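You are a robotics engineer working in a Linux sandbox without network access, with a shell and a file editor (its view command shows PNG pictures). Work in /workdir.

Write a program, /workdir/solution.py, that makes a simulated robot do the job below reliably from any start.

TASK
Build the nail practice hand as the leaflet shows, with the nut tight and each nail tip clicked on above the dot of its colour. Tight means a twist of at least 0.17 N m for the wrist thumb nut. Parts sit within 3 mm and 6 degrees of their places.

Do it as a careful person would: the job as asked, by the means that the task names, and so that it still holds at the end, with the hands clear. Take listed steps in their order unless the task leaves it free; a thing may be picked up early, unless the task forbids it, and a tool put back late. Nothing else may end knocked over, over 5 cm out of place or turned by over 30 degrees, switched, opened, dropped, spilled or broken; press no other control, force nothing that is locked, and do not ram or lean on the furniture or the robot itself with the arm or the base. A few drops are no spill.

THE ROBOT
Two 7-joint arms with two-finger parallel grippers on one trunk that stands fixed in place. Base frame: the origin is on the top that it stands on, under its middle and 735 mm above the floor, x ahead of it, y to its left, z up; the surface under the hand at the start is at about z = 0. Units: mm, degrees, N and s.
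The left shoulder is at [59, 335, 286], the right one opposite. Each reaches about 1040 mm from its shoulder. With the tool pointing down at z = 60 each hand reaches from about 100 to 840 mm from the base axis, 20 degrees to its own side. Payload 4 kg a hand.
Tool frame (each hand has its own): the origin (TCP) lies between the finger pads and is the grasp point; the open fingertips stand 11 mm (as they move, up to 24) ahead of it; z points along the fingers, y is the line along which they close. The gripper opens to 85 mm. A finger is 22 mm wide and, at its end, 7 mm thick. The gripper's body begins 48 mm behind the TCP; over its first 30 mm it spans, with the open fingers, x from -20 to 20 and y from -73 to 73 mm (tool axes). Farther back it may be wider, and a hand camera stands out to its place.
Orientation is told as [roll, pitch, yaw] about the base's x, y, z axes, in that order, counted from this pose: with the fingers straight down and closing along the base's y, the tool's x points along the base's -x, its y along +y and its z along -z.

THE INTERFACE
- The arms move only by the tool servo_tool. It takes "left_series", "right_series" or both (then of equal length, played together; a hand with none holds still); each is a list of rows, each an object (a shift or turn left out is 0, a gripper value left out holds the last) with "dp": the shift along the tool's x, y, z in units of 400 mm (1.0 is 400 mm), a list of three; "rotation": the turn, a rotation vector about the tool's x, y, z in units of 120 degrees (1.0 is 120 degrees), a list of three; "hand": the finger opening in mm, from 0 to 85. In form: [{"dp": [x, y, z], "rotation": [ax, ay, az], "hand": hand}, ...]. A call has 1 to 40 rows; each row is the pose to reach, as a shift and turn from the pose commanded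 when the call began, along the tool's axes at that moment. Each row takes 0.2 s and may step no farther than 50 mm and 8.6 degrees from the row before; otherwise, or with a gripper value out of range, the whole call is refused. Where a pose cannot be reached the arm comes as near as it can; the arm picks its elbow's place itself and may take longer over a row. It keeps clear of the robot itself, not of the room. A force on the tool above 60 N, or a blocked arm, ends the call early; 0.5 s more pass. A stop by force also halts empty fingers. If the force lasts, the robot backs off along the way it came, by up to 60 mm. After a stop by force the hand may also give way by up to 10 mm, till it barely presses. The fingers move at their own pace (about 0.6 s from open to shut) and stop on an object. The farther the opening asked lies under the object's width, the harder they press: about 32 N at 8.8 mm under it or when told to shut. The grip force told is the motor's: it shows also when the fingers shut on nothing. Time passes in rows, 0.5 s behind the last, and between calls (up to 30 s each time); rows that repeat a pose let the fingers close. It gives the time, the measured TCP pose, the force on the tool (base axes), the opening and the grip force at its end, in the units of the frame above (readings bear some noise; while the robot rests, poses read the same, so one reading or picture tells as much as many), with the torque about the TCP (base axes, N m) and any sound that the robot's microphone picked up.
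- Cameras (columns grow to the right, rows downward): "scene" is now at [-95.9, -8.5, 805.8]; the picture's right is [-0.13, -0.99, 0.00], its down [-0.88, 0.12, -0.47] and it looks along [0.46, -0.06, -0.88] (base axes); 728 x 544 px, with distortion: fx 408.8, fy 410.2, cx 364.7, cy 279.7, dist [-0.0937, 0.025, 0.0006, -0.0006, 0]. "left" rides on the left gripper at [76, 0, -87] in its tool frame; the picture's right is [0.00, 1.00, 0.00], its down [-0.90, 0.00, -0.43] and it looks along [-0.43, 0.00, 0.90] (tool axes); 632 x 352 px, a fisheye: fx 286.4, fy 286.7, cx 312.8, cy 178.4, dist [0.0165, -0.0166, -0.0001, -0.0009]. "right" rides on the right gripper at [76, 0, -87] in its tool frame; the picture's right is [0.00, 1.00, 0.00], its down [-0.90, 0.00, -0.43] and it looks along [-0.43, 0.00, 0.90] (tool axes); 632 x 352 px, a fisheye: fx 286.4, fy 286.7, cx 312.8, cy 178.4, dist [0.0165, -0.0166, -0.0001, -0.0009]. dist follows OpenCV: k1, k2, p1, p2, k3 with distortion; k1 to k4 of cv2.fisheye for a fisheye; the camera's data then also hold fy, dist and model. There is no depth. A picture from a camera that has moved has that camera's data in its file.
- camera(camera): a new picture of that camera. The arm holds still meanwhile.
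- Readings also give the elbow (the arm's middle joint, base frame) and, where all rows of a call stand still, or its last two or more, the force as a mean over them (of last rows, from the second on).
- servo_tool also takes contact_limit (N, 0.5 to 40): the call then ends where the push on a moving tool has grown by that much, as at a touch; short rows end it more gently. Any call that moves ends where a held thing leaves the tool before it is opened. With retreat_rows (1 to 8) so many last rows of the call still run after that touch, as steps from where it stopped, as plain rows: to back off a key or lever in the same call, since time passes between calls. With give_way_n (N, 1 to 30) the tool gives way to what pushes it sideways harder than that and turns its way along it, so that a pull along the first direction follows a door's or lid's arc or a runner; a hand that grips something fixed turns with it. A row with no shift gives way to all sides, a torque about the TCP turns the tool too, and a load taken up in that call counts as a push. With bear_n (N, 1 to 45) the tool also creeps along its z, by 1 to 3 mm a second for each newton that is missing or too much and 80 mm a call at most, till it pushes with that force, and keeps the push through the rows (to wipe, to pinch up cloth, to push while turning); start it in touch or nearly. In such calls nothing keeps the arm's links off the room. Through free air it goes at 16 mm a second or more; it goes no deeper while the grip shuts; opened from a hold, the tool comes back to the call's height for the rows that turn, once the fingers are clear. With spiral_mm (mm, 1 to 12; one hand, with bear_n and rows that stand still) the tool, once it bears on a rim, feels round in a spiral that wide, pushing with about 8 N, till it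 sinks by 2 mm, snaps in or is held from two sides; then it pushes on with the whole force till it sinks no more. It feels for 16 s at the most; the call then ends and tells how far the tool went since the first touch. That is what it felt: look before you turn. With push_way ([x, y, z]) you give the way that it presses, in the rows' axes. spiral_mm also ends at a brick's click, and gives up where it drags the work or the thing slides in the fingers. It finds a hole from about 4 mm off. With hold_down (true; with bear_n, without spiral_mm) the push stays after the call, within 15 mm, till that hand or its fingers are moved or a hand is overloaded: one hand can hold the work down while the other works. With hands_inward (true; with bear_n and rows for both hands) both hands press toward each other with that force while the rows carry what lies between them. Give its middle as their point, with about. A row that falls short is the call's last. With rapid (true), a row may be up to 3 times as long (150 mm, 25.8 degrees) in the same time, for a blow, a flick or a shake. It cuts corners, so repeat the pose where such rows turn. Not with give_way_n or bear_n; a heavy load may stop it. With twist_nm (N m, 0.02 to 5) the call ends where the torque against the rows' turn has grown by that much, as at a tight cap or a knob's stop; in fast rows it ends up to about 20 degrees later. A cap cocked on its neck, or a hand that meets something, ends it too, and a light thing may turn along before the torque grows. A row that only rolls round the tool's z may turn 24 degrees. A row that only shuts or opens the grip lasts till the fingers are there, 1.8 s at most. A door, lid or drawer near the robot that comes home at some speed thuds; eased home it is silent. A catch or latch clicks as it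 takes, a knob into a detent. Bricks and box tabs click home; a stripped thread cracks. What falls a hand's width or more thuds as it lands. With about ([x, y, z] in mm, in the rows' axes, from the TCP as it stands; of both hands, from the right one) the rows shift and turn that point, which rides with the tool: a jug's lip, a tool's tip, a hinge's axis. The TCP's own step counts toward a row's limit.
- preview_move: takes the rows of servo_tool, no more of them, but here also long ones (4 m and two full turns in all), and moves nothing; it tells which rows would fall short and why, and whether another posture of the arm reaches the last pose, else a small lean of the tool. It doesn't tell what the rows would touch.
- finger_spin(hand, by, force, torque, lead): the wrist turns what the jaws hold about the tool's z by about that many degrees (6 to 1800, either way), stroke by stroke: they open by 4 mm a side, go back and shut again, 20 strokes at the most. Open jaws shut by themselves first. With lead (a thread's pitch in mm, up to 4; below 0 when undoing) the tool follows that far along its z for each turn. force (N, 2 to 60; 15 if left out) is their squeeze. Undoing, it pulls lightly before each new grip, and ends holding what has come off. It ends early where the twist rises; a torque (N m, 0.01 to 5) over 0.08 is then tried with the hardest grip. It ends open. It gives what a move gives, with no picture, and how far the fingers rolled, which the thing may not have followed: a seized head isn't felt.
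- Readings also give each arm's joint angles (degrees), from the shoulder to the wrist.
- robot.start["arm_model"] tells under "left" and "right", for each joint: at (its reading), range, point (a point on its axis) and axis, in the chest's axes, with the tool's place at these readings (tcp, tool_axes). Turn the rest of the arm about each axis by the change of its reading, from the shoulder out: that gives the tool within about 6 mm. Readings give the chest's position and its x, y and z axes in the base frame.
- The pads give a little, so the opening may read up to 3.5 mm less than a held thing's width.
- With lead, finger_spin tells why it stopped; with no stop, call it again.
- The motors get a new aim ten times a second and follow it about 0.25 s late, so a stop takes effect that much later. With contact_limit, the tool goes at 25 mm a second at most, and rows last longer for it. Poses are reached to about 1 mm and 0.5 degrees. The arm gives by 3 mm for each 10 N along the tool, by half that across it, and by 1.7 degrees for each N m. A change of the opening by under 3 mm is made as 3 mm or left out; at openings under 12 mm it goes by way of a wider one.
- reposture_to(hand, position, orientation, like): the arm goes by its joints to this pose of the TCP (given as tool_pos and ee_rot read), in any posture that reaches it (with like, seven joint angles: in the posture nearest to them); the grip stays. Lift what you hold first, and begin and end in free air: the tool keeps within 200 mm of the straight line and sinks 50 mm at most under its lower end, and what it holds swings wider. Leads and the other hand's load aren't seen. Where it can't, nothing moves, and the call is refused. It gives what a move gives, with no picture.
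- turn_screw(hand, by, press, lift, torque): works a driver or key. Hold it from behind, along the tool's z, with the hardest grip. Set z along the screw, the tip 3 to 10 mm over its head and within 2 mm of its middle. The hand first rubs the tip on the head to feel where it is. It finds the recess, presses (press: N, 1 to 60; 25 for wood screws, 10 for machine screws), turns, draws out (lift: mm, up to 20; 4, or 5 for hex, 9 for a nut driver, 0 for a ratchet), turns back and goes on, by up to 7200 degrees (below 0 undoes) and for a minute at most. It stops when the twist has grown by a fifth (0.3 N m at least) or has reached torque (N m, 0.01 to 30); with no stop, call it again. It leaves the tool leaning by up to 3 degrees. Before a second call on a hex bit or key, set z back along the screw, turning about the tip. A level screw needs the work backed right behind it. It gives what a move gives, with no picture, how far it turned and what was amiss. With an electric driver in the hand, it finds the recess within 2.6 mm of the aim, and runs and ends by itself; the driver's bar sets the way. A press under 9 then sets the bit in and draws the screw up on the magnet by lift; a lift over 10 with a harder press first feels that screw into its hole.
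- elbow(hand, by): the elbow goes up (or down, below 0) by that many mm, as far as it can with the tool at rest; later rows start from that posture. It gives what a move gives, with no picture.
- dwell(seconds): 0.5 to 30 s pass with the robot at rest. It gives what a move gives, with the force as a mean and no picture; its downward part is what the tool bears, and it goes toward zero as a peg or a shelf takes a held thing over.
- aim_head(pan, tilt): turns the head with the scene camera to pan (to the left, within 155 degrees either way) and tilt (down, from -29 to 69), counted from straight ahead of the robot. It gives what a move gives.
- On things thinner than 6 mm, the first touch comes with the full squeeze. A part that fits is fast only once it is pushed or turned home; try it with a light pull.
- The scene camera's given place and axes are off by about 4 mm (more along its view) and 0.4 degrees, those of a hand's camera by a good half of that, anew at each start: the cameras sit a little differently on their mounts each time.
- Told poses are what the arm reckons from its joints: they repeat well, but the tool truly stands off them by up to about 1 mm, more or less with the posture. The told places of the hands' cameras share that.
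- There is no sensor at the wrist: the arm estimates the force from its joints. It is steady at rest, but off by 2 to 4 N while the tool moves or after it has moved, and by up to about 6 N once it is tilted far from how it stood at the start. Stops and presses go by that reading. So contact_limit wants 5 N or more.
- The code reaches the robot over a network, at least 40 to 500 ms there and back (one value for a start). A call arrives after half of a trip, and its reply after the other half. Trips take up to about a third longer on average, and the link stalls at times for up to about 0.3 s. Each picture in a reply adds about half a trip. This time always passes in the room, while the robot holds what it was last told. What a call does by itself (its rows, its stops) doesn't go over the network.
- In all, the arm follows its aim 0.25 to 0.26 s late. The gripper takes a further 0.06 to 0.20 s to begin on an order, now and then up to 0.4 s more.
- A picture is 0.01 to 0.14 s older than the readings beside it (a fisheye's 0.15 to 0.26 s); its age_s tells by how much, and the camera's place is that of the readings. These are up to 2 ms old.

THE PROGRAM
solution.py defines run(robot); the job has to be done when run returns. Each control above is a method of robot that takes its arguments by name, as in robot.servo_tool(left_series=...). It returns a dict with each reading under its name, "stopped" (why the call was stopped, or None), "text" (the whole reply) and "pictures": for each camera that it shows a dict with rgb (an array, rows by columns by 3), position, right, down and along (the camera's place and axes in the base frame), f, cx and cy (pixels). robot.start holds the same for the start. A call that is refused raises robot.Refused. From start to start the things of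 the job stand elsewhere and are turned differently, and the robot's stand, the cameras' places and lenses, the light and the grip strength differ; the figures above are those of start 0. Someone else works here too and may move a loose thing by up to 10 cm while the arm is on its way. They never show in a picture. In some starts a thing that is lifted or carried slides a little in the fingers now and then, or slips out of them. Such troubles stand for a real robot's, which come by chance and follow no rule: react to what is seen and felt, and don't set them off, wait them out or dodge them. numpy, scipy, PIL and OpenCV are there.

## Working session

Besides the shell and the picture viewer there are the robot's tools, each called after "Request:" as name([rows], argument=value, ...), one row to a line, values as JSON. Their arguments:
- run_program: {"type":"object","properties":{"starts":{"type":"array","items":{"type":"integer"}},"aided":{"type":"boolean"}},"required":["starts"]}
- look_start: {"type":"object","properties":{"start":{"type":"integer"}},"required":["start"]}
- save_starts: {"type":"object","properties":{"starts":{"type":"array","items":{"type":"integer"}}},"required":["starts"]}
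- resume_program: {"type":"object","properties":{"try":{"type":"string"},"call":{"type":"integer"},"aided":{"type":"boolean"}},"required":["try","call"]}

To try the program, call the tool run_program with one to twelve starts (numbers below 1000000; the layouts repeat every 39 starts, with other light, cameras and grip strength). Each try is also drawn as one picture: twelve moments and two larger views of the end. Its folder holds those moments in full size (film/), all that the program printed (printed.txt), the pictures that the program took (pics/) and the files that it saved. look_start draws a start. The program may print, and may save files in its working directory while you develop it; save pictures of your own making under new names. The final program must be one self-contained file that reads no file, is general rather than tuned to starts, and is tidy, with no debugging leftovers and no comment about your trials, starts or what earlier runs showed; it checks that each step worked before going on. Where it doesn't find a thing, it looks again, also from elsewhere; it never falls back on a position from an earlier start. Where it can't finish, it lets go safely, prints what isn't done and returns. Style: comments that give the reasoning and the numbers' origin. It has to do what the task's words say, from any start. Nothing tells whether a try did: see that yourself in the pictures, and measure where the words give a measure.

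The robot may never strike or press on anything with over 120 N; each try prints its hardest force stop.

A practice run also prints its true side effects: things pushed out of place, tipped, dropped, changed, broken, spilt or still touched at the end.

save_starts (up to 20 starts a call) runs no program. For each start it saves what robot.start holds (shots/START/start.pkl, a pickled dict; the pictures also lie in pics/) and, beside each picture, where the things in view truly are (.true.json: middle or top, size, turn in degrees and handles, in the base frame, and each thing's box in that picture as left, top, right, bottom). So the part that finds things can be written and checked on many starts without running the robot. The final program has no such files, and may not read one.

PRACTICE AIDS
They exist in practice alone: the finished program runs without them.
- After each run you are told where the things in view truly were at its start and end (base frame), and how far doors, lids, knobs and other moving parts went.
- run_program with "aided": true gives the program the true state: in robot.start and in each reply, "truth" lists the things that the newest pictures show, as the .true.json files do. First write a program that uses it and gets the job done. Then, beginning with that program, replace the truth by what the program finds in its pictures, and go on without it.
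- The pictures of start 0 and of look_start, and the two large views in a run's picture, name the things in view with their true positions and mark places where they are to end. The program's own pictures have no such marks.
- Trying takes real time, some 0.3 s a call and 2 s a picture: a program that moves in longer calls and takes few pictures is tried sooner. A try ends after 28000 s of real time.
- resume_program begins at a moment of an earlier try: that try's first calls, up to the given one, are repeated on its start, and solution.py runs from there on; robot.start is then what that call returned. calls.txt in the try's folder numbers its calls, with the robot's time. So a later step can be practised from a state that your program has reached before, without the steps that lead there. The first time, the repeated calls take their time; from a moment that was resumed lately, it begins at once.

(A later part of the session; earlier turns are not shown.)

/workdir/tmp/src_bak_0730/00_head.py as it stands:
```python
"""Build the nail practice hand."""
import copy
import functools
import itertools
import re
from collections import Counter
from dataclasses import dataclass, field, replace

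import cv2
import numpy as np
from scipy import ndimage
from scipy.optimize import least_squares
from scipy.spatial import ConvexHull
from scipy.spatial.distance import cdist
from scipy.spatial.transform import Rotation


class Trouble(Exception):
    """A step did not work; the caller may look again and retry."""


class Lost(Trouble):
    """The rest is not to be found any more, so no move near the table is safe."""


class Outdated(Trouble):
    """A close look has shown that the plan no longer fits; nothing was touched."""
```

View /workdir/tmp/s.png

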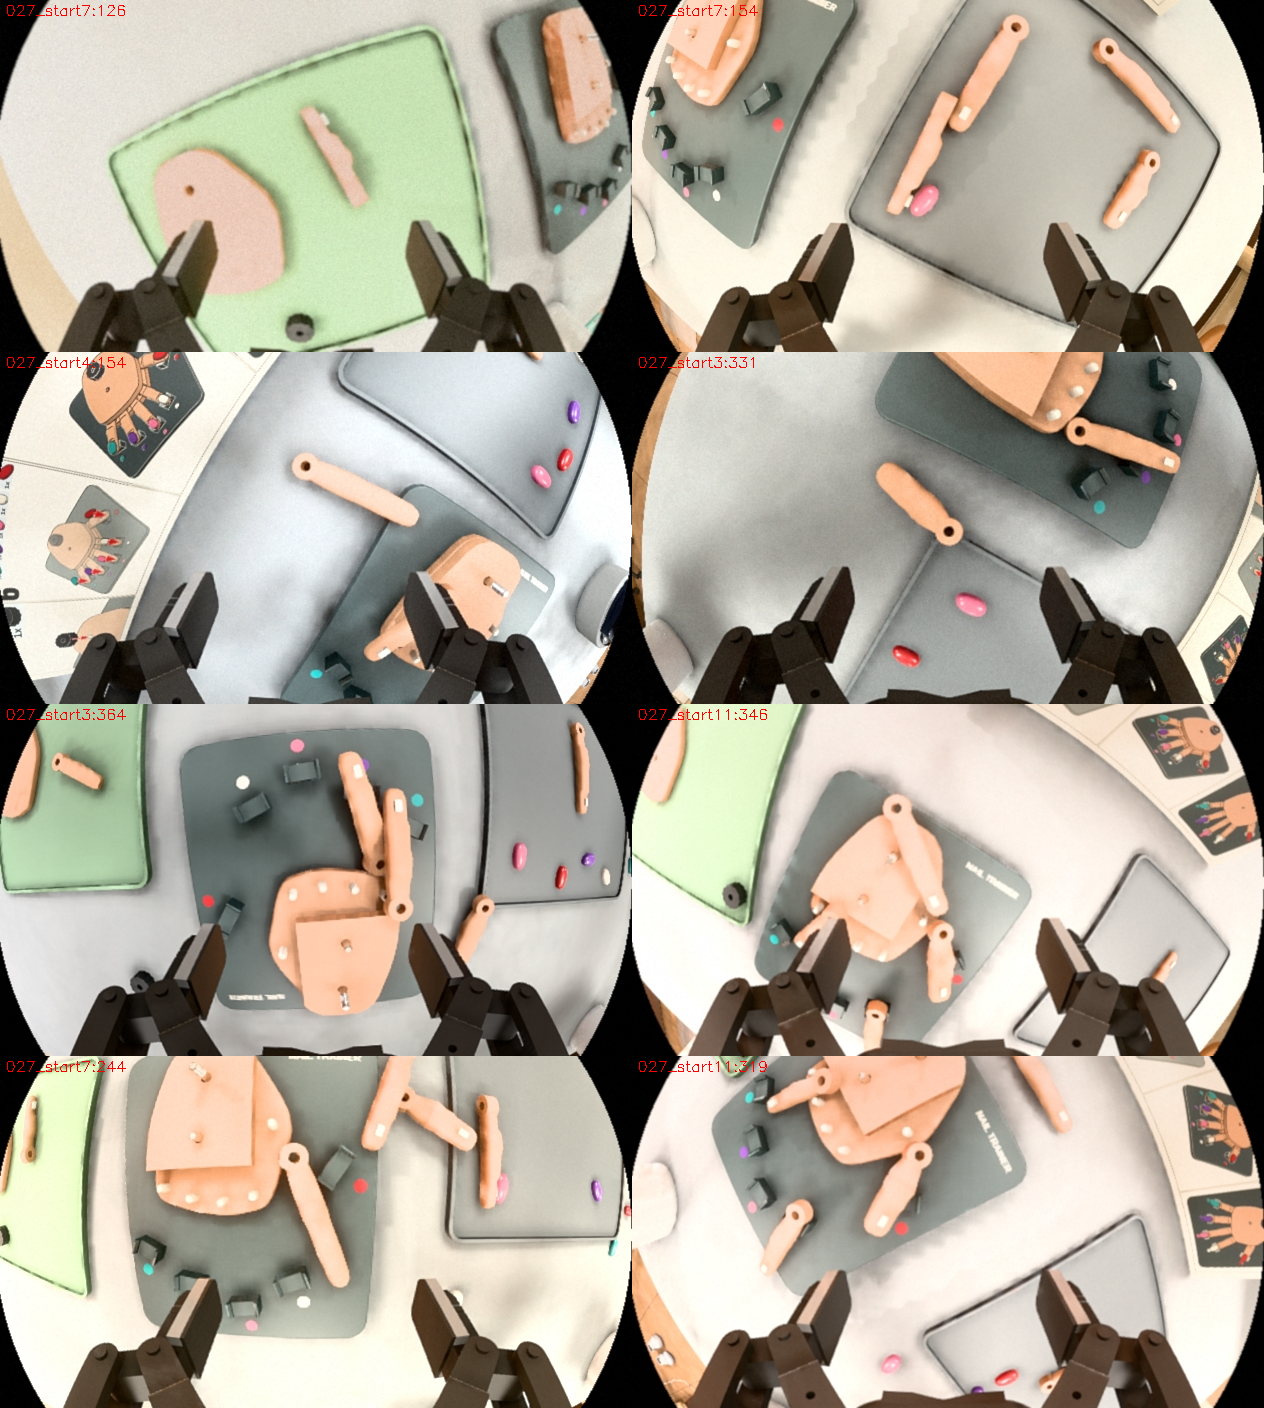

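```bash
cd /workdir; wc -l src/*.py; cat src/00_head.py src/10_geometry.py
```

```text
    30 src/00_head.py
   123 src/10_geometry.py
   277 src/20_vision.py
   150 src/25_parts.py
   273 src/30_find.py
   342 src/40_arm.py
   181 src/50_cell.py
   146 src/55_look.py
   121 src/60_grips.py
   143 src/65_plan.py
   292 src/70_skills.py
   221 src/75_mount.py
   168 src/80_job.py
  2467 total
"""Build the nail practice hand."""
import contextlib
import copy
import functools
import itertools
import re
from collections import Counter
from dataclasses import dataclass, field, replace

import cv2
import numpy as np
from scipy import ndimage
from scipy.optimize import least_squares
from scipy.spatial import ConvexHull
from scipy.spatial.distance import cdist
from scipy.spatial.transform import Rotation


class Trouble(Exception):
    """A step did not work; the caller may look again and retry."""


class Lost(Trouble):
    """The rest is not to be found any more, so no move near the table is safe."""


class Outdated(Trouble):
    """A close look has shown that the plan no longer fits; nothing was touched."""


# --------------------------------------------------------------------------
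# Geometry (mm and degrees throughout)
# --------------------------------------------------------------------------
UP = np.array([0.0, 0.0, 1.0])
FINGERS_DOWN = np.diag([-1.0, 1.0, -1.0])  # tool axes at orientation [0, 0, 0]


def wrap(angle):
    return (angle + 180.0) % 360.0 - 180.0


def toward(angle):
    """Level unit vector."""
    return np.array([np.cos(np.radians(angle)), np.sin(np.radians(angle)), 0.0])


def bearing(v):
    return np.degrees(np.arctan2(v[1], v[0]))


def turn_z(angle):
    c, s = toward(angle)[:2]
    return np.array([[c, -s, 0.0], [s, c, 0.0], [0.0, 0.0, 1.0]])


def turn_y(angle):
    c, s = toward(angle)[:2]
    return np.array([[c, 0.0, s], [0.0, 1.0, 0.0], [-s, 0.0, c]])


class Pose:
    """A rigid frame: origin p and axes R (as columns)."""

    def __init__(self, p, R):
        self.p, self.R = np.array(p, float), np.array(R, float)

    def __mul__(self, other):
        return Pose(self.p + self.R @ other.p, self.R @ other.R)

    def inverse(self):
        return Pose(-self.R.T @ self.p, self.R.T)

    def out(self, points):
        """Points of this frame, told in the outer frame."""
        return np.asarray(points, float) @ self.R.T + self.p

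    def into(self, points):
        return (np.asarray(points, float) - self.p) @ self.R

    def shifted(self, shift):
        return Pose(self.p + shift, self.R)

    def raised(self, height):
        return self.shifted(height * UP)

    def nudged(self, step):
        """Shifted by step[:3] and turned by step[3:] about its own origin, in outer axes."""
        return Pose(self.p + step[:3], Rotation.from_rotvec(step[3:], degrees=True).as_matrix() @ self.R)

    def step_to(self, other):
        return np.r_[other.p - self.p, Rotation.from_matrix(other.R @ self.R.T).as_rotvec(degrees=True)]

    @property
    def yaw(self):
        """Turn about the vertical, read off the y axis: that one stays level in a tool that leans."""
        return wrap(bearing(self.R[:, 1]) - 90.0)

    @property
    def tilt(self):
        return np.degrees(np.arccos(np.clip(self.R[2, 2], -1, 1)))


def between(start, goal, step, turn=7.0, most=1000):
    """Poses on the straight way to the goal, at most `step` mm and `turn` degrees apart."""
    way = start.step_to(goal)
    count = int(np.clip(np.ceil(max(np.linalg.norm(way[:3]) / step, np.linalg.norm(way[3:]) / turn)), 1, most))
    return [start.nudged(way * (k + 1) / count) for k in range(count)]


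def flat(x, y, z, yaw=0.0):
    """Pose of a thing that lies level."""
    return Pose((x, y, z), turn_z(yaw))


HALF_TURN = flat(0, 0, 0, 180)


def levelled(pose, z=None):
    return flat(*pose.p[:2], pose.p[2] if z is None else z, pose.yaw)


def differ(first, second, shift, turn):
    """Whether two poses differ by more than so many millimetres or degrees, seen from above."""
    return np.linalg.norm((first.p - second.p)[:2]) > shift or abs(wrap(first.yaw - second.yaw)) > turn


def tool_pose(p, heading, lean=0.0):
    """The tool with its camera on the side `heading`, pointing `lean` degrees out to that side.

    The line along which the jaws close always stays level.
    """
    return Pose(p, turn_z(heading + 180.0) @ turn_y(lean) @ FINGERS_DOWN)


def heading_and_lean(tool):
    return wrap(tool.yaw + 180.0), np.degrees(np.arctan2(tool.R[2, 0], -tool.R[2, 2]))


def box_distance(points, low, high):
    """Signed distance from an axis-parallel box, below zero inside."""
    d = np.maximum(np.asarray(low) - points, points - np.asarray(high))
    return np.linalg.norm(np.maximum(d, 0), axis=-1) + np.minimum(d.max(axis=-1), 0)


def outside(pose, size, points):
    """How far points lie outside a slab, seen from above."""
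    return box_distance(pose.into(points)[..., :2], -np.array(size) / 2, np.array(size) / 2)


def post_distance(points, centre, radius, height):
    """Signed distance from an upright cylinder that stands on the table."""
    d = np.stack([np.linalg.norm(points[..., :2] - centre, axis=-1) - radius, points[..., 2] - height], -1)
    return np.linalg.norm(np.maximum(d, 0), axis=-1) + np.minimum(d.max(axis=-1), 0)
```

```bash
cd /workdir; cat src/25_parts.py src/30_find.py
```

```text
# --------------------------------------------------------------------------
# The kit, as measured in calibrated pictures. Each frame has its origin under the part's middle;
# fingers and nail tips point along -y.
# --------------------------------------------------------------------------
SKIN, HOLE, WHITE = (1.07, -0.43, -0.43), (-0.3, -0.1, 0.0), (-0.4, 0.0, 0.7)
DARK, GREEN = (-0.1, -0.3, -0.1), (-0.6, 1.0, -0.4)

HAND_OUTLINE = np.array([
    (21.8, 52.9), (9.8, 59.0), (-14.1, 59.1), (-21.9, 57.3), (-29.8, 50.5), (-34.0, 41.8), (-38.6, 28.6),
    (-46.0, 0.1), (-48.4, -24.8), (-48.3, -40.7), (-44.7, -46.5), (-40.0, -49.8), (-20.1, -55.8), (6.9, -59.2),
    (29.9, -54.5), (36.1, -48.3), (43.3, -28.3), (49.8, -2.0), (47.9, 9.0), (39.2, 26.6), (29.4, 42.5)])
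BLOCK_OUTLINE = np.vstack([HAND_OUTLINE[:8], [(-48.6, -25.8), (26.9, -25.8), (26.9, 46.6)]])
PIN_HOLES = np.array([(-8.2, -6.8), (-4.2, 33.1)])  # in palm and back alike; the second takes the stud
LEDGE, BLOCK_TOP, BACK_TOP = 12.0, 24.0, 12.0  # the fingers lie on the palm's ledge, the back on its block
PEG_TOP, RING_TOP, NAIL_BED, TENON_TOP = 23.5, 10.0, 10.5, 12.0
RING_FROM_END, TENON_FROM_END, SOCKET = 8.2, 12.6, 4.0  # the socket lies off the tip's middle, to its blunt end

FINGER_SIZES = {"thumb": (71.0, 21.7), "finger": (89.1, 17.6), "long finger": (103.1, 17.8),
                "little finger": (75.0, 15.4)}
# From the thumb to the little finger: kind, peg on the palm, direction, dot on the rest.
DIGITS = [("thumb", (38.7, 0.1), 55.9, (85.7, 6.8)), ("finger", (26.7, -44.9), 20.9, (46.7, -81.4)),
          ("long finger", (5.7, -48.9), 5.9, (4.6, -104.7)), ("finger", (-16.3, -45.9), -9.1, (-42.1, -87.1)),
          ("little finger", (-38.3, -38.8), -26.1, (-83.0, -59.6))]
# Middle and spread of each colour's hue under all sorts of light; white has none.
HUES = {"red": (1.5, 7.5), "pink": (329.0, 25.0), "purple": (279.0, 25.0), "teal": (176.0, 20.0)}
TIPS = [f"{colour} tip" for colour in (*HUES, "white")]
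LARGE = ["palm", "back"]
KIT = ["palm", *(kind for kind, *_ in DIGITS), "back", "nut", *TIPS]

REST_SIZE, REST_TOP, GUIDE_TOP, STUD_TOP = (196.0, 232.0), 14.0, 47.0, 62.0
PALM_ON_REST = flat(-11.7, 46.5, REST_TOP)
TRAY_SIZE, TRAY_FLOOR, TRAY_RIM = (280.0, 240.0), 4.0, 9.0

# The leaflet stands like an easel. Its print, in brightness 0 to 9, in squares of 20 mm from the top down:
LEAFLET_PRINT = """777777777777777999998 899757998778998799987 998999999999999999897 832369766897677986787
                   511268555785557866667 643487656887669866688 899978888999999988888 899757999999999856558
                   999999888996555525328 985799676673324635328 777887555875438622217 877778887999999622337"""
LEAFLET_FOOT, LEAFLET_SLOPE, LEAFLET_TOP = -96.0, 0.64, 265.0


def ring_of(kind):
    return np.array([0.0, FINGER_SIZES[kind][0] / 2 - RING_FROM_END, 0.0])


def tenon_of(kind):
    return np.array([0.0, TENON_FROM_END - FINGER_SIZES[kind][0] / 2, 0.0])


def finger_shape(kind):
    length, width = FINGER_SIZES[kind]
    ring, tenon, end = ring_of(kind)[1], tenon_of(kind)[1], -length / 2

    def section(y, breadth, height):
        return [(side * across * breadth / 2, y, up * height) for side in (1, -1)
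                for across, up in ((0.87, 0.0), (1.0, 0.57), (0.68, 0.85), (0.25, 1.0))]

    knuckles = ring - 12.5 - 0.15 * length, ring + 14.2 - 0.56 * length
    return [Solid(prism(circle(0, ring, 0, 9.2), 0, RING_TOP), SKIN),
            Solid(section(ring - 6, 12.3 + 0.16 * width, 10.3) + section(knuckles[0], width, 16.3)
                  + section(knuckles[1], 0.98 * width, 16.5) + section(end + 18, 0.91 * width, 11.3), SKIN),
            Solid(section(end + 18, 0.91 * width, 11.0) + section(end + 7, 0.86 * width, NAIL_BED)
                  + section(end + 2, 0.7 * width, 9.0) + section(end, 0.43 * width, 6.5), SKIN),
            Solid(circle(0, ring, RING_TOP, 3.3), HOLE, 2.0),
            Solid(prism(oblong(0, tenon, 5.1, 8.1), TENON_TOP - 0.5, TENON_TOP), WHITE, 2.0)]


def tip_shape(tint):
    """An egg, blunt toward the knuckle, with upright sides under a dome."""
    half = [(1.3, 12.2), (3.4, 11.5), (5.2, 9.65), (6.6, 6.1), (7.1, 1.0), (6.55, -4.05), (5.3, -8.1),
            (3.85, -10.65), (1.65, -12.2)]
    return [Solid([(side * x * across, y * along, z) for x, y in half for side in (1, -1) for across, along, z in
                   ((0.98, 0.98, 0.0), (1.0, 1.0, 4.8), (0.8, 0.88, 6.6), (0.3, 0.5, 8.0))], tint)]


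def rest_shape():
    solids = [Solid(prism(oblong(0, 0, *REST_SIZE, 16), 0, REST_TOP), DARK, 0.5)]
    solids += [Solid(circle(*dot, REST_TOP, 5.0), OWN, 2.0) for *_, dot in DIGITS]
    for kind, _, direction, dot in DIGITS:  # a cradle with two cheeks lies 21 mm short of each dot
        cradle = prism(oblong(0, 21, FINGER_SIZES[kind][1] + 7, 14), REST_TOP, REST_TOP + LEDGE + 6)
        solids.append(Solid(flat(*dot, 0, direction).out(cradle)))
    return solids + [Solid(PALM_ON_REST.out(prism(circle(*hole, 0, 3.0, 8), 0, top - REST_TOP)))
                     for hole, top in zip(PIN_HOLES, (GUIDE_TOP, STUD_TOP))]


def rim_shape():
    width, length = TRAY_SIZE
    bars = [oblong(side * (width / 2 - 2.5), 0, 5, length - 12) for side in (1, -1)]
    bars += [oblong(0, side * (length / 2 - 2.5), width - 12, 5) for side in (1, -1)]
    bars += [circle(a * (width / 2 - 8), b * (length / 2 - 8), 0, 6, 8) for a in (1, -1) for b in (1, -1)]
    return [Solid(prism(bar, 0, TRAY_RIM)) for bar in bars]


SHAPES = {
    "rest": rest_shape(),
    "rim": rim_shape(),
    "robot": [*(Solid(prism(circle(60, y, 0, 62, 12), 0, 330)) for y in (-330, 330)),  # the arms' posts and the mast
              Solid(prism(circle(0, 0, 0, 55, 12), 0, 62)), Solid(prism(oblong(10, 0, 140, 56), 60, 114))],
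    **{kind: [Solid(prism(oblong(0, 0, *TRAY_SIZE, 12), 0, TRAY_RIM), tint)]
       for kind, tint in (("green tray", GREEN), ("grey tray", DARK))},
    "leaflet": [Solid([(x, y, z) for x in (-210, 210) for y, z in (
        (LEAFLET_FOOT, 0), (LEAFLET_FOOT + LEAFLET_SLOPE * LEAFLET_TOP, LEAFLET_TOP), (100, LEAFLET_TOP), (100, 0))])],
    "palm": [Solid(prism(HAND_OUTLINE, 0, LEDGE), SKIN), Solid(prism(BLOCK_OUTLINE, 0, BLOCK_TOP), SKIN),
             *(Solid(circle(*hole, BLOCK_TOP, 3.3), HOLE, 2.0) for hole in PIN_HOLES),
             *(Solid(np.vstack([prism(circle(*peg, 0, 2.85, 12), LEDGE, PEG_TOP - 1.5),
                                circle(*peg, PEG_TOP, 1.9, 12)]), WHITE) for _, peg, *_ in DIGITS)],
    "back": [Solid(prism(HAND_OUTLINE, 0, BACK_TOP), SKIN),
             *(Solid(circle(*hole, BACK_TOP, 3.3), HOLE, 2.0) for hole in PIN_HOLES)],
    "stud": [Solid(np.vstack([circle(0, 0, 0, 3.5), circle(0, 0, 12.0, 2.6)]), HOLE)],  # where it stands out of the back
    "nut": [Solid(prism(circle(0, 0, 0, 12.2), 0, 14.0), DARK), Solid(circle(0, 0, 14.0, 3.15), HOLE, 2.0)],
    **{kind: finger_shape(kind) for kind in FINGER_SIZES},
    **{kind: tip_shape(ANY if kind == "white tip" else OWN) for kind in TIPS},
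}


@dataclass(eq=False)
class Part:
    kind: str
    pose: Pose  # in the base frame; of a held part in the tool's
    score: float = 1.0  # how well it matched when it was last seen
    either_way: bool = True  # a nail tip's ends are nearly alike, so a closer look may turn it round
    overturned: bool = False  # a tip that has fallen may lie on its dome; its pose is still told as if it were upright
    askew: bool = False  # it has fallen onto something, and doesn't lie flat on the ground


@dataclass(eq=False)
class Seat:
    """A part's place on the hand."""
    kind: str
    pose: Pose  # in the rest's frame
    base: "Seat"  # the part that carries it; None for the rest's own pins
    focus: np.ndarray  # the points that have to be in sight for fitting it, in the part's frame
    depth: float  # how far pin or peg enter it
    fast: bool = False  # the part is on, and tight or clicked if it has to be


@functools.cache
def points_of(kind):
    return np.vstack([solid.points for solid in SHAPES[kind]])


@functools.cache
def footprint(kind):
    """Points round a part's outline, at a height that meets the rims and all other parts."""
    corners = points_of(kind)[:, :2]
    corners = corners[ConvexHull(corners).vertices]
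    rim = np.vstack([np.linspace(a, b, int(np.linalg.norm(b - a) / 7) + 1, endpoint=False)
                     for a, b in zip(corners, np.roll(corners, -1, 0))])
    return np.c_[rim, np.full(len(rim), 4.5)]


# --------------------------------------------------------------------------
# Finding things in a picture without knowing where they are
# --------------------------------------------------------------------------
WORK_AREA = np.array([450.0, 100.0, 0.0]), 1400.0  # middle and side of a square that holds all the arms reach
LEAST_ASKEW = 0.55  # match of a part that has fallen onto something: on the hand, skin against skin shows few edges
VIEW_RANGE = 400.0  # from here a hand camera shows a nail tip 10 pixels wide


def balanced(view):
    """The view's colours with the light's cast taken out: the table top is grey."""
    rgb = view.rgb[view.shown]
    level = rgb.mean(1, keepdims=True)
    grey = (np.ptp(rgb, axis=1) < 0.16 * level[:, 0]) & (level[:, 0] > 90) & (level[:, 0] < 248)
    return view.rgb / (np.median(rgb[grey] / level[grey], 0) if grey.sum() > 200 else 1.0)


def hue_and_chroma(rgb):
    red, green, blue = np.moveaxis(np.asarray(rgb, float), -1, 0)
    a, b = red - (green + blue) / 2, 0.866 * (green - blue)
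    return np.degrees(np.arctan2(b, a)) % 360, np.hypot(a, b)


def find_slabs(view, size, inside):
    """Poses of rectangles that have an edge along their sides and `inside` true within; likeliest first."""
    shade = view.blurred(np.log(view.rgb + 20), 1.5)
    middle, scores = (np.array(view.shown.shape) - 1) / 2, []
    width, length = np.round(np.array(size) / view.step).astype(int)
    for yaw in range(0, 180, 4):
        spin = cv2.getRotationMatrix2D(tuple(middle), yaw, 1.0)
        turned, filled, shown = (cv2.warpAffine(np.float32(image), spin, view.shown.shape, borderMode=border)
                                 for image, border in ((shade, cv2.BORDER_REPLICATE), (inside, 0), (view.shown, 0)))
        sides = []
        for axis, span, window in ((1, width, (3, int(0.85 * length))), (0, length, (int(0.85 * width), 3))):
            # A tenth in brightness from cell to cell is a full edge; what is hidden counts as a third of one.
            edge = np.minimum(np.abs(np.gradient(turned, axis=axis)).max(2) / 0.1, 1)
            edge = cv2.blur(ndimage.maximum_filter1d(edge, 3, axis) * shown + 0.3 * (1 - shown), window)
            sides += [np.roll(edge, span // 2, axis), np.roll(edge, -(span // 2), axis)]
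        box = int(0.9 * width), int(0.9 * length)
        score = np.prod(sides, 0) ** 0.25 * cv2.blur(filled * shown, box) / np.maximum(cv2.blur(shown, box), 0.6)
        scores.append(cv2.warpAffine(score, spin, view.shown.shape, flags=cv2.WARP_INVERSE_MAP + cv2.INTER_LINEAR))
    scores = np.nan_to_num(scores)
    peaks = np.argwhere((scores == ndimage.maximum_filter(scores, (9, 11, 11), mode="wrap")) & (scores > 0.2))
    return [flat(*view.place((column, row))[:2], 0, 4.0 * turn)
            for turn, row, column in peaks[np.argsort(-scores[tuple(peaks.T)])[:8]]]


def level_spread(shift, height=0.5, turn=5.0):
    """For `fit`: a thing that lies level."""
    return [shift, shift, height, 0.05, 0.05, turn]


def best_of(fits):
    return max(fits, key=lambda found: found.match * found.seen ** 0.3, default=Fit(flat(0, 0, 0)))


def fit_near(pictures, solids, guess):
    """Fit a slab whose place is known to 20 mm only, as from the scene camera."""
    rough = best_of(fit(pictures, solids, guess.shifted((x, y, 0)), level_spread(8, turn=2), reach=8)
                    for x in (0, -12, 12) for y in (0, -12, 12))
    return fit(pictures, solids, levelled(rough.pose, 0), level_spread(4, 1.0, 2), reach=4)


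def find_rest(picture, solids):
    """The rest is the dark slab; its dots, and what is built on it, tell which way round it lies."""
    view = TopView(picture, WORK_AREA[0] + 10 * UP, WORK_AREA[1], 3.0)
    level, rgb = view.rgb.mean(2), balanced(view)
    dark = (level < 0.8 * np.percentile(level[view.shown], 75)) & (hue_and_chroma(rgb)[1] < 30)
    return best_of(fit([picture], solids, slab * flat(0, 0, 0, turn), level_spread(6), reach=9)
                   for slab in find_slabs(view, REST_SIZE, dark + 0.8 * is_skin(rgb)) for turn in (0, 180))


def find_trays(picture, rest):
    """Fits of the green and the grey tray, for their floors and rims matter to the jaws."""
    view = TopView(picture, WORK_AREA[0] + 6 * UP, WORK_AREA[1], 3.0)
    level, (hue, chroma) = view.rgb.mean(2), hue_and_chroma(balanced(view))
    free = outside(rest, REST_SIZE, view.place(np.indices(hue.shape).T)) > 0
    insides = {"green tray": (chroma > 12) & (hue > 70) & (hue < 160),
               "grey tray": (chroma < 12) & (level > 60) & (level < 200) & free}
    return {kind: best_of(fit([picture], SHAPES[kind], slab, level_spread(5), reach=8)
                          for slab in find_slabs(view, TRAY_SIZE, inside)[:3]) for kind, inside in insides.items()}


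def find_leaflet(picture):
    """(likeness, pose): the print is laid over the picture for every place and turn."""
    shades = np.array([[int(digit) for digit in row] for row in LEAFLET_PRINT.split()], float)
    shades = (shades - shades.mean()) / shades.std()
    heights = 240.0 - 20.0 * np.arange(len(shades))
    views = [TopView(picture, WORK_AREA[0] + z * UP, WORK_AREA[1] + 400, 5.0) for z in heights]
    layers = [view.blurred(view.rgb.mean(2), 7.0) for view in views]
    best = (0.0, None)
    margin, count = 56, len(layers[0])  # the print reaches 280 mm from its middle at the most
    for yaw in range(0, 360, 4):
        product = total = squares = 0.0
        for row, layer, z in zip(shades, layers, heights):
            for shade, x in zip(row, range(-200, 201, 20)):
                a, b, _ = np.round(turn_z(yaw) @ (x, LEAFLET_FOOT + LEAFLET_SLOPE * z, 0) / 5.0).astype(int) + margin
                patch = layer[b:b + count - 2 * margin:2, a:a + count - 2 * margin:2]
                product, total, squares = product + shade * patch, total + patch, squares + patch ** 2
        likeness = product / shades.size / np.sqrt(squares / shades.size - (total / shades.size) ** 2 + 50)
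        row, column = np.unravel_index(likeness.argmax(), likeness.shape)
        if likeness[row, column] > best[0]:
            best = likeness[row, column], flat(*views[0].place(2 * np.array([column, row]) + margin)[:2], 0, yaw)
    return best


def is_skin(rgb):
    hue, chroma = hue_and_chroma(rgb)
    return (chroma > 20) & (hue > 8) & (hue < 66)


def colour_gaps(rgb):
    """How unlike each nail colour it is; under 1 is within what that colour can look like."""
    hue, chroma = hue_and_chroma(rgb)
    gaps = {f"{name} tip": max(abs(wrap(hue - middle)) / spread, 20 / (chroma + 1))
            for name, (middle, spread) in HUES.items()}
    cream = np.linalg.norm(chroma * toward(hue) - 12 * toward(35))
    return {**gaps, "white tip": max(cream / 24, 170 / (max(rgb) + 1))}


def tip_colour(picture, pose):
    """The more colourful half of a tip's top, which leaves out the glints; grey ground tells the light's cast."""
    ring = circle(0, 0, 1, 1, 16)
    top = picture.colours(picture.pixels(pose.out([ring * (6 * r, 10.5 * r, 6.5) for r in (0.25, 0.5, 0.7, 0.85)])))
    ground = np.median(picture.colours(picture.pixels(pose.out([ring * (15, 20, 0)])))[0], 0) + 1
    chroma = hue_and_chroma(top)[1]
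    cast = ground / ground.mean() if np.ptp(ground) < 0.17 * ground.mean() else 1.0
    return top[chroma >= np.median(chroma)].mean(0) / cast ** 0.5  # only by half, as an overexposed top has lost it


def shows_socket(picture, kind, pose):
    """Whether a tip lies on its dome: then a patch of the socket's size is darker than its rim all round."""
    rim = np.array([(a * x, b * y, 0) for x, y in ((1, 0), (1, 0.6), (0.5, 1)) for a in (1, -1) for b in (1, -1)])
    spots = np.array([[(x, y, 8.0)] for x in np.arange(-1, 1.1, 0.5) for y in np.arange(-7, 7.1, 0.5)])
    inner, outer = (picture.colours(picture.pixels(pose.out(spots + rim * size))).mean(-1) + 1
                    for size in ((1.9, 3.2, 0), (3.7, 5.2, 0)))
    # A white socket is the faintest, at about 0.92; the glints on a coloured dome can feign 0.96.
    return (inner / outer).max(1).min() < (0.96 if kind == "white tip" else 0.88)


def spots_of(view, image, inner, outer, clear, yaws=(0,), among=True):
    """(cell, turn) of the best spots where the image is higher on the ring `inner` than on `outer`, all round.

    Steps beyond `clear` count little more, so a faint thing scores and a strong edge on one side doesn't.
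    """
    margin, count = 24, len(image)
    image = np.pad(image, margin, "edge")

    def shifted(ring, yaw):
        shifts = np.int32(np.round(ring @ turn_z(yaw).T / view.step)) + margin
        return [image[y:y + count, x:x + count] for x, y, _ in shifts]

    def score_at(yaw):
        steps = (a - b for a, b in zip(shifted(inner, yaw), shifted(outer, yaw)))
        return sum(step / (np.abs(step) + clear) for step in steps) / len(inner)

    scores = np.array([view.blurred(score_at(yaw), 1.2) for yaw in yaws])
    score = scores.max(0) * (view.shown & among)
    cells = np.argwhere((score > 0.38) & (score == ndimage.maximum_filter(score, int(20 / view.step))))
    return [(cell, yaws[scores[:, cell[0], cell[1]].argmax()]) for cell in cells[np.argsort(-score[tuple(cells.T)])[:16]]]


def guess_by_holes(picture, view, at_height):
    """Palm, back and fingers: their holes are dark spots on skin, and show even where parts touch."""
    smooth, ring = view.blurred(view.rgb, 1.0), circle(0, 0, 0, 1, 12)
    holes = [cell for cell, _ in spots_of(view, -smooth[..., 0], 0.8 * ring, 6.0 * ring, 30,
                                          among=is_skin(view.blurred(view.rgb, 2.5)))]
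    span = np.r_[PIN_HOLES[1] - PIN_HOLES[0], 0]
    # Counted from its ring, the first four of these lines lie within any finger, and the last two beside it.
    strips = np.array([np.linspace((x, -14, z), (x, -54, z), 16) for x, z in
                       ((-5, 2), (5, 2), (-4, 10), (4, 10), (-17, 6), (17, 6))])
    for hole in holes:
        guesses = []
        for mate, (kind, top) in itertools.product(holes, (("palm", BLOCK_TOP), ("back", BACK_TOP))):
            first, second = at_height(hole, top), at_height(mate, top)
            if abs(np.linalg.norm(second - first) - np.linalg.norm(span)) < 4:
                guesses.append((kind, flat(*first, bearing(second - first) - bearing(span)) * flat(*-PIN_HOLES[0], 0)))
        poses = [flat(*at_height(hole, RING_TOP), yaw) for yaw in range(0, 360, 3)]
        skin = picture.colours(picture.pixels(np.array([pose.out(strips.reshape(-1, 3)) for pose in poses]))) @ SKIN
        skin = np.percentile(skin.reshape(len(poses), *strips.shape[:2]), 25, axis=2)
        along = poses[np.argmax(skin[:, :4].min(1) - 0.3 * skin[:, 4:].mean(1))]
        yield guesses + [(kind, along * flat(*-ring_of(kind))) for kind in FINGER_SIZES]


def guess_by_contrast(picture, view, at_height, kinds):
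    """Nail tips are more colourful or brighter than what lies round them, and the nut is darker."""
    smooth, ring, yaws = view.blurred(view.rgb, 1.2), circle(0, 0, 0, 1, 12), range(0, 180, 20)
    inner, outer, chroma = ring * (4, 8.5, 0), ring * (10.5, 15.5, 0), np.float32(hue_and_chroma(smooth)[1])
    for image, clear in ((chroma, 20), (smooth @ np.float32((0.6, 0.4, 0)), 4)):
        for cell, yaw in spots_of(view, image, inner, outer, clear, yaws):
            pose = flat(*at_height(cell, 6.0), yaw)
            gaps = colour_gaps(tip_colour(picture, pose))
            for kind in [kind for kind in sorted(gaps, key=gaps.get) if kind in kinds and gaps[kind] < 1.15][:1]:
                yield [(kind, pose), (kind, pose * HALF_TURN)]
    for cell, _ in spots_of(view, -smooth[..., 1], 8 * ring, 19 * ring, 30, among=chroma < 40):
        yield [("nut", flat(*at_height(cell, 8.0)))]


def merit(found):
    """Which of two fits to the same patch is the better: mirror images differ only in their scatter."""
    return found.match - found.scatter


def in_good_view(picture, points, within=VIEW_RANGE):
    """For each point, whether a hand camera's picture shows it well enough to find a part there."""
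    rays = points - picture.camera.p
    distances = np.linalg.norm(rays, axis=1)
    return (picture.shows(points, margin=3) & picture.frames(picture.pixels(points), margin=6)
            & (distances < within) & (-rays[:, 2] > 0.5 * distances))


def fit_lying(pictures, kind, guess):
    """Fit a part that lies level within some 6 mm of the guess."""
    reach = 3.5 + np.ptp(points_of(kind)[:, 1]) / 25
    rough = fit(pictures, SHAPES[kind], guess, level_spread(6, turn=12), reach=reach)
    return fit(pictures, SHAPES[kind], levelled(rough.pose, guess.p[2]), level_spread(3, 1.0), reach=3)


def fit_askew(pictures, kind, guess):
    """Fit a part that may lean, and lie higher or lower along the line of sight. A tip is too round to show a lean."""
    lean, sight = (0.05 if kind in TIPS else 12.0), pictures[0].camera.p - guess.p
    rough = best_of(fit(pictures, SHAPES[kind], guess.shifted(rise * sight / sight[2]), [6, 6, 6, lean, lean, 12],
                        reach=3.5 + np.ptp(points_of(kind)[:, 1]) / 25) for rise in (0, -9, 9))
    return fit(pictures, SHAPES[kind], rough.pose, [3, 3, 3, lean / 2, lean / 2, 5], reach=3)


def least_match(kind, distance):
    """True fits score higher. Shadow hides some of a tall part's outline; any pale patch is a little like the white tip."""
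    if kind == "white tip":
        return 0.66 if distance < 210 else 0.76
    return 0.65 if kind in ("palm", "back", "nut") else 0.75


def find_parts(picture, ground, kinds, askew=False):
    """The parts of these kinds in a hand camera's picture; `ground` gives the height of what a point lies over."""
    eye = picture.camera.p
    view = TopView(picture, (*eye[:2], 12.0), 2 * min(VIEW_RANGE, 1.8 * eye[2]), 1.25)
    view.shown &= np.linalg.norm(view.place(np.indices(view.shown.shape).T) - eye, axis=2) < min(VIEW_RANGE, 2 * eye[2])

    def at_height(cell, height):
        """The point under a thing that shows in this cell and stands `height` over the ground."""
        place = view.place(cell[::-1])
        return eye + (place - eye) * (ground(place) + height - eye[2]) / (place[2] - eye[2]) - height * UP

    def share_in_view(kind, pose):
        return in_good_view(picture, pose.out(footprint(kind))).mean()

    parts = []
    for guesses in itertools.chain(guess_by_holes(picture, view, at_height),
                                   guess_by_contrast(picture, view, at_height, kinds)):
        fits = [(kind, (fit_askew if askew else fit_lying)([picture], kind, guess)) for kind, guess in guesses
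                if kind in kinds and share_in_view(kind, guess) > 0.5]
        for kind, best in sorted(fits, key=lambda pair: -merit(pair[1]))[:1]:
            least = LEAST_ASKEW if askew else least_match(kind, np.linalg.norm(best.pose.p - eye))
            if best.match > least and share_in_view(kind, best.pose) > 0.85:
                doubt = colour_gaps(tip_colour(picture, best.pose))[kind] if kind in TIPS else 0
                parts.append(Part(kind, best.pose if askew else levelled(best.pose), best.match - 0.1 * doubt, askew=askew))
    return apart(sorted(parts, key=lambda part: -part.score))


def covers(part, point):
    """Whether the point lies within the part's outline, seen from above."""
    return ConvexHull(part.pose.out(footprint(part.kind))[:, :2]).equations.dot((*point[:2], 1)).max() < 2


def apart(parts):
    """Of sightings at one place, the first."""
    kept = []
    for part in parts:
        if not any(covers(other, part.pose.p) or covers(part, other.pose.p) for other in kept):
            kept.append(part)
    return kept
```

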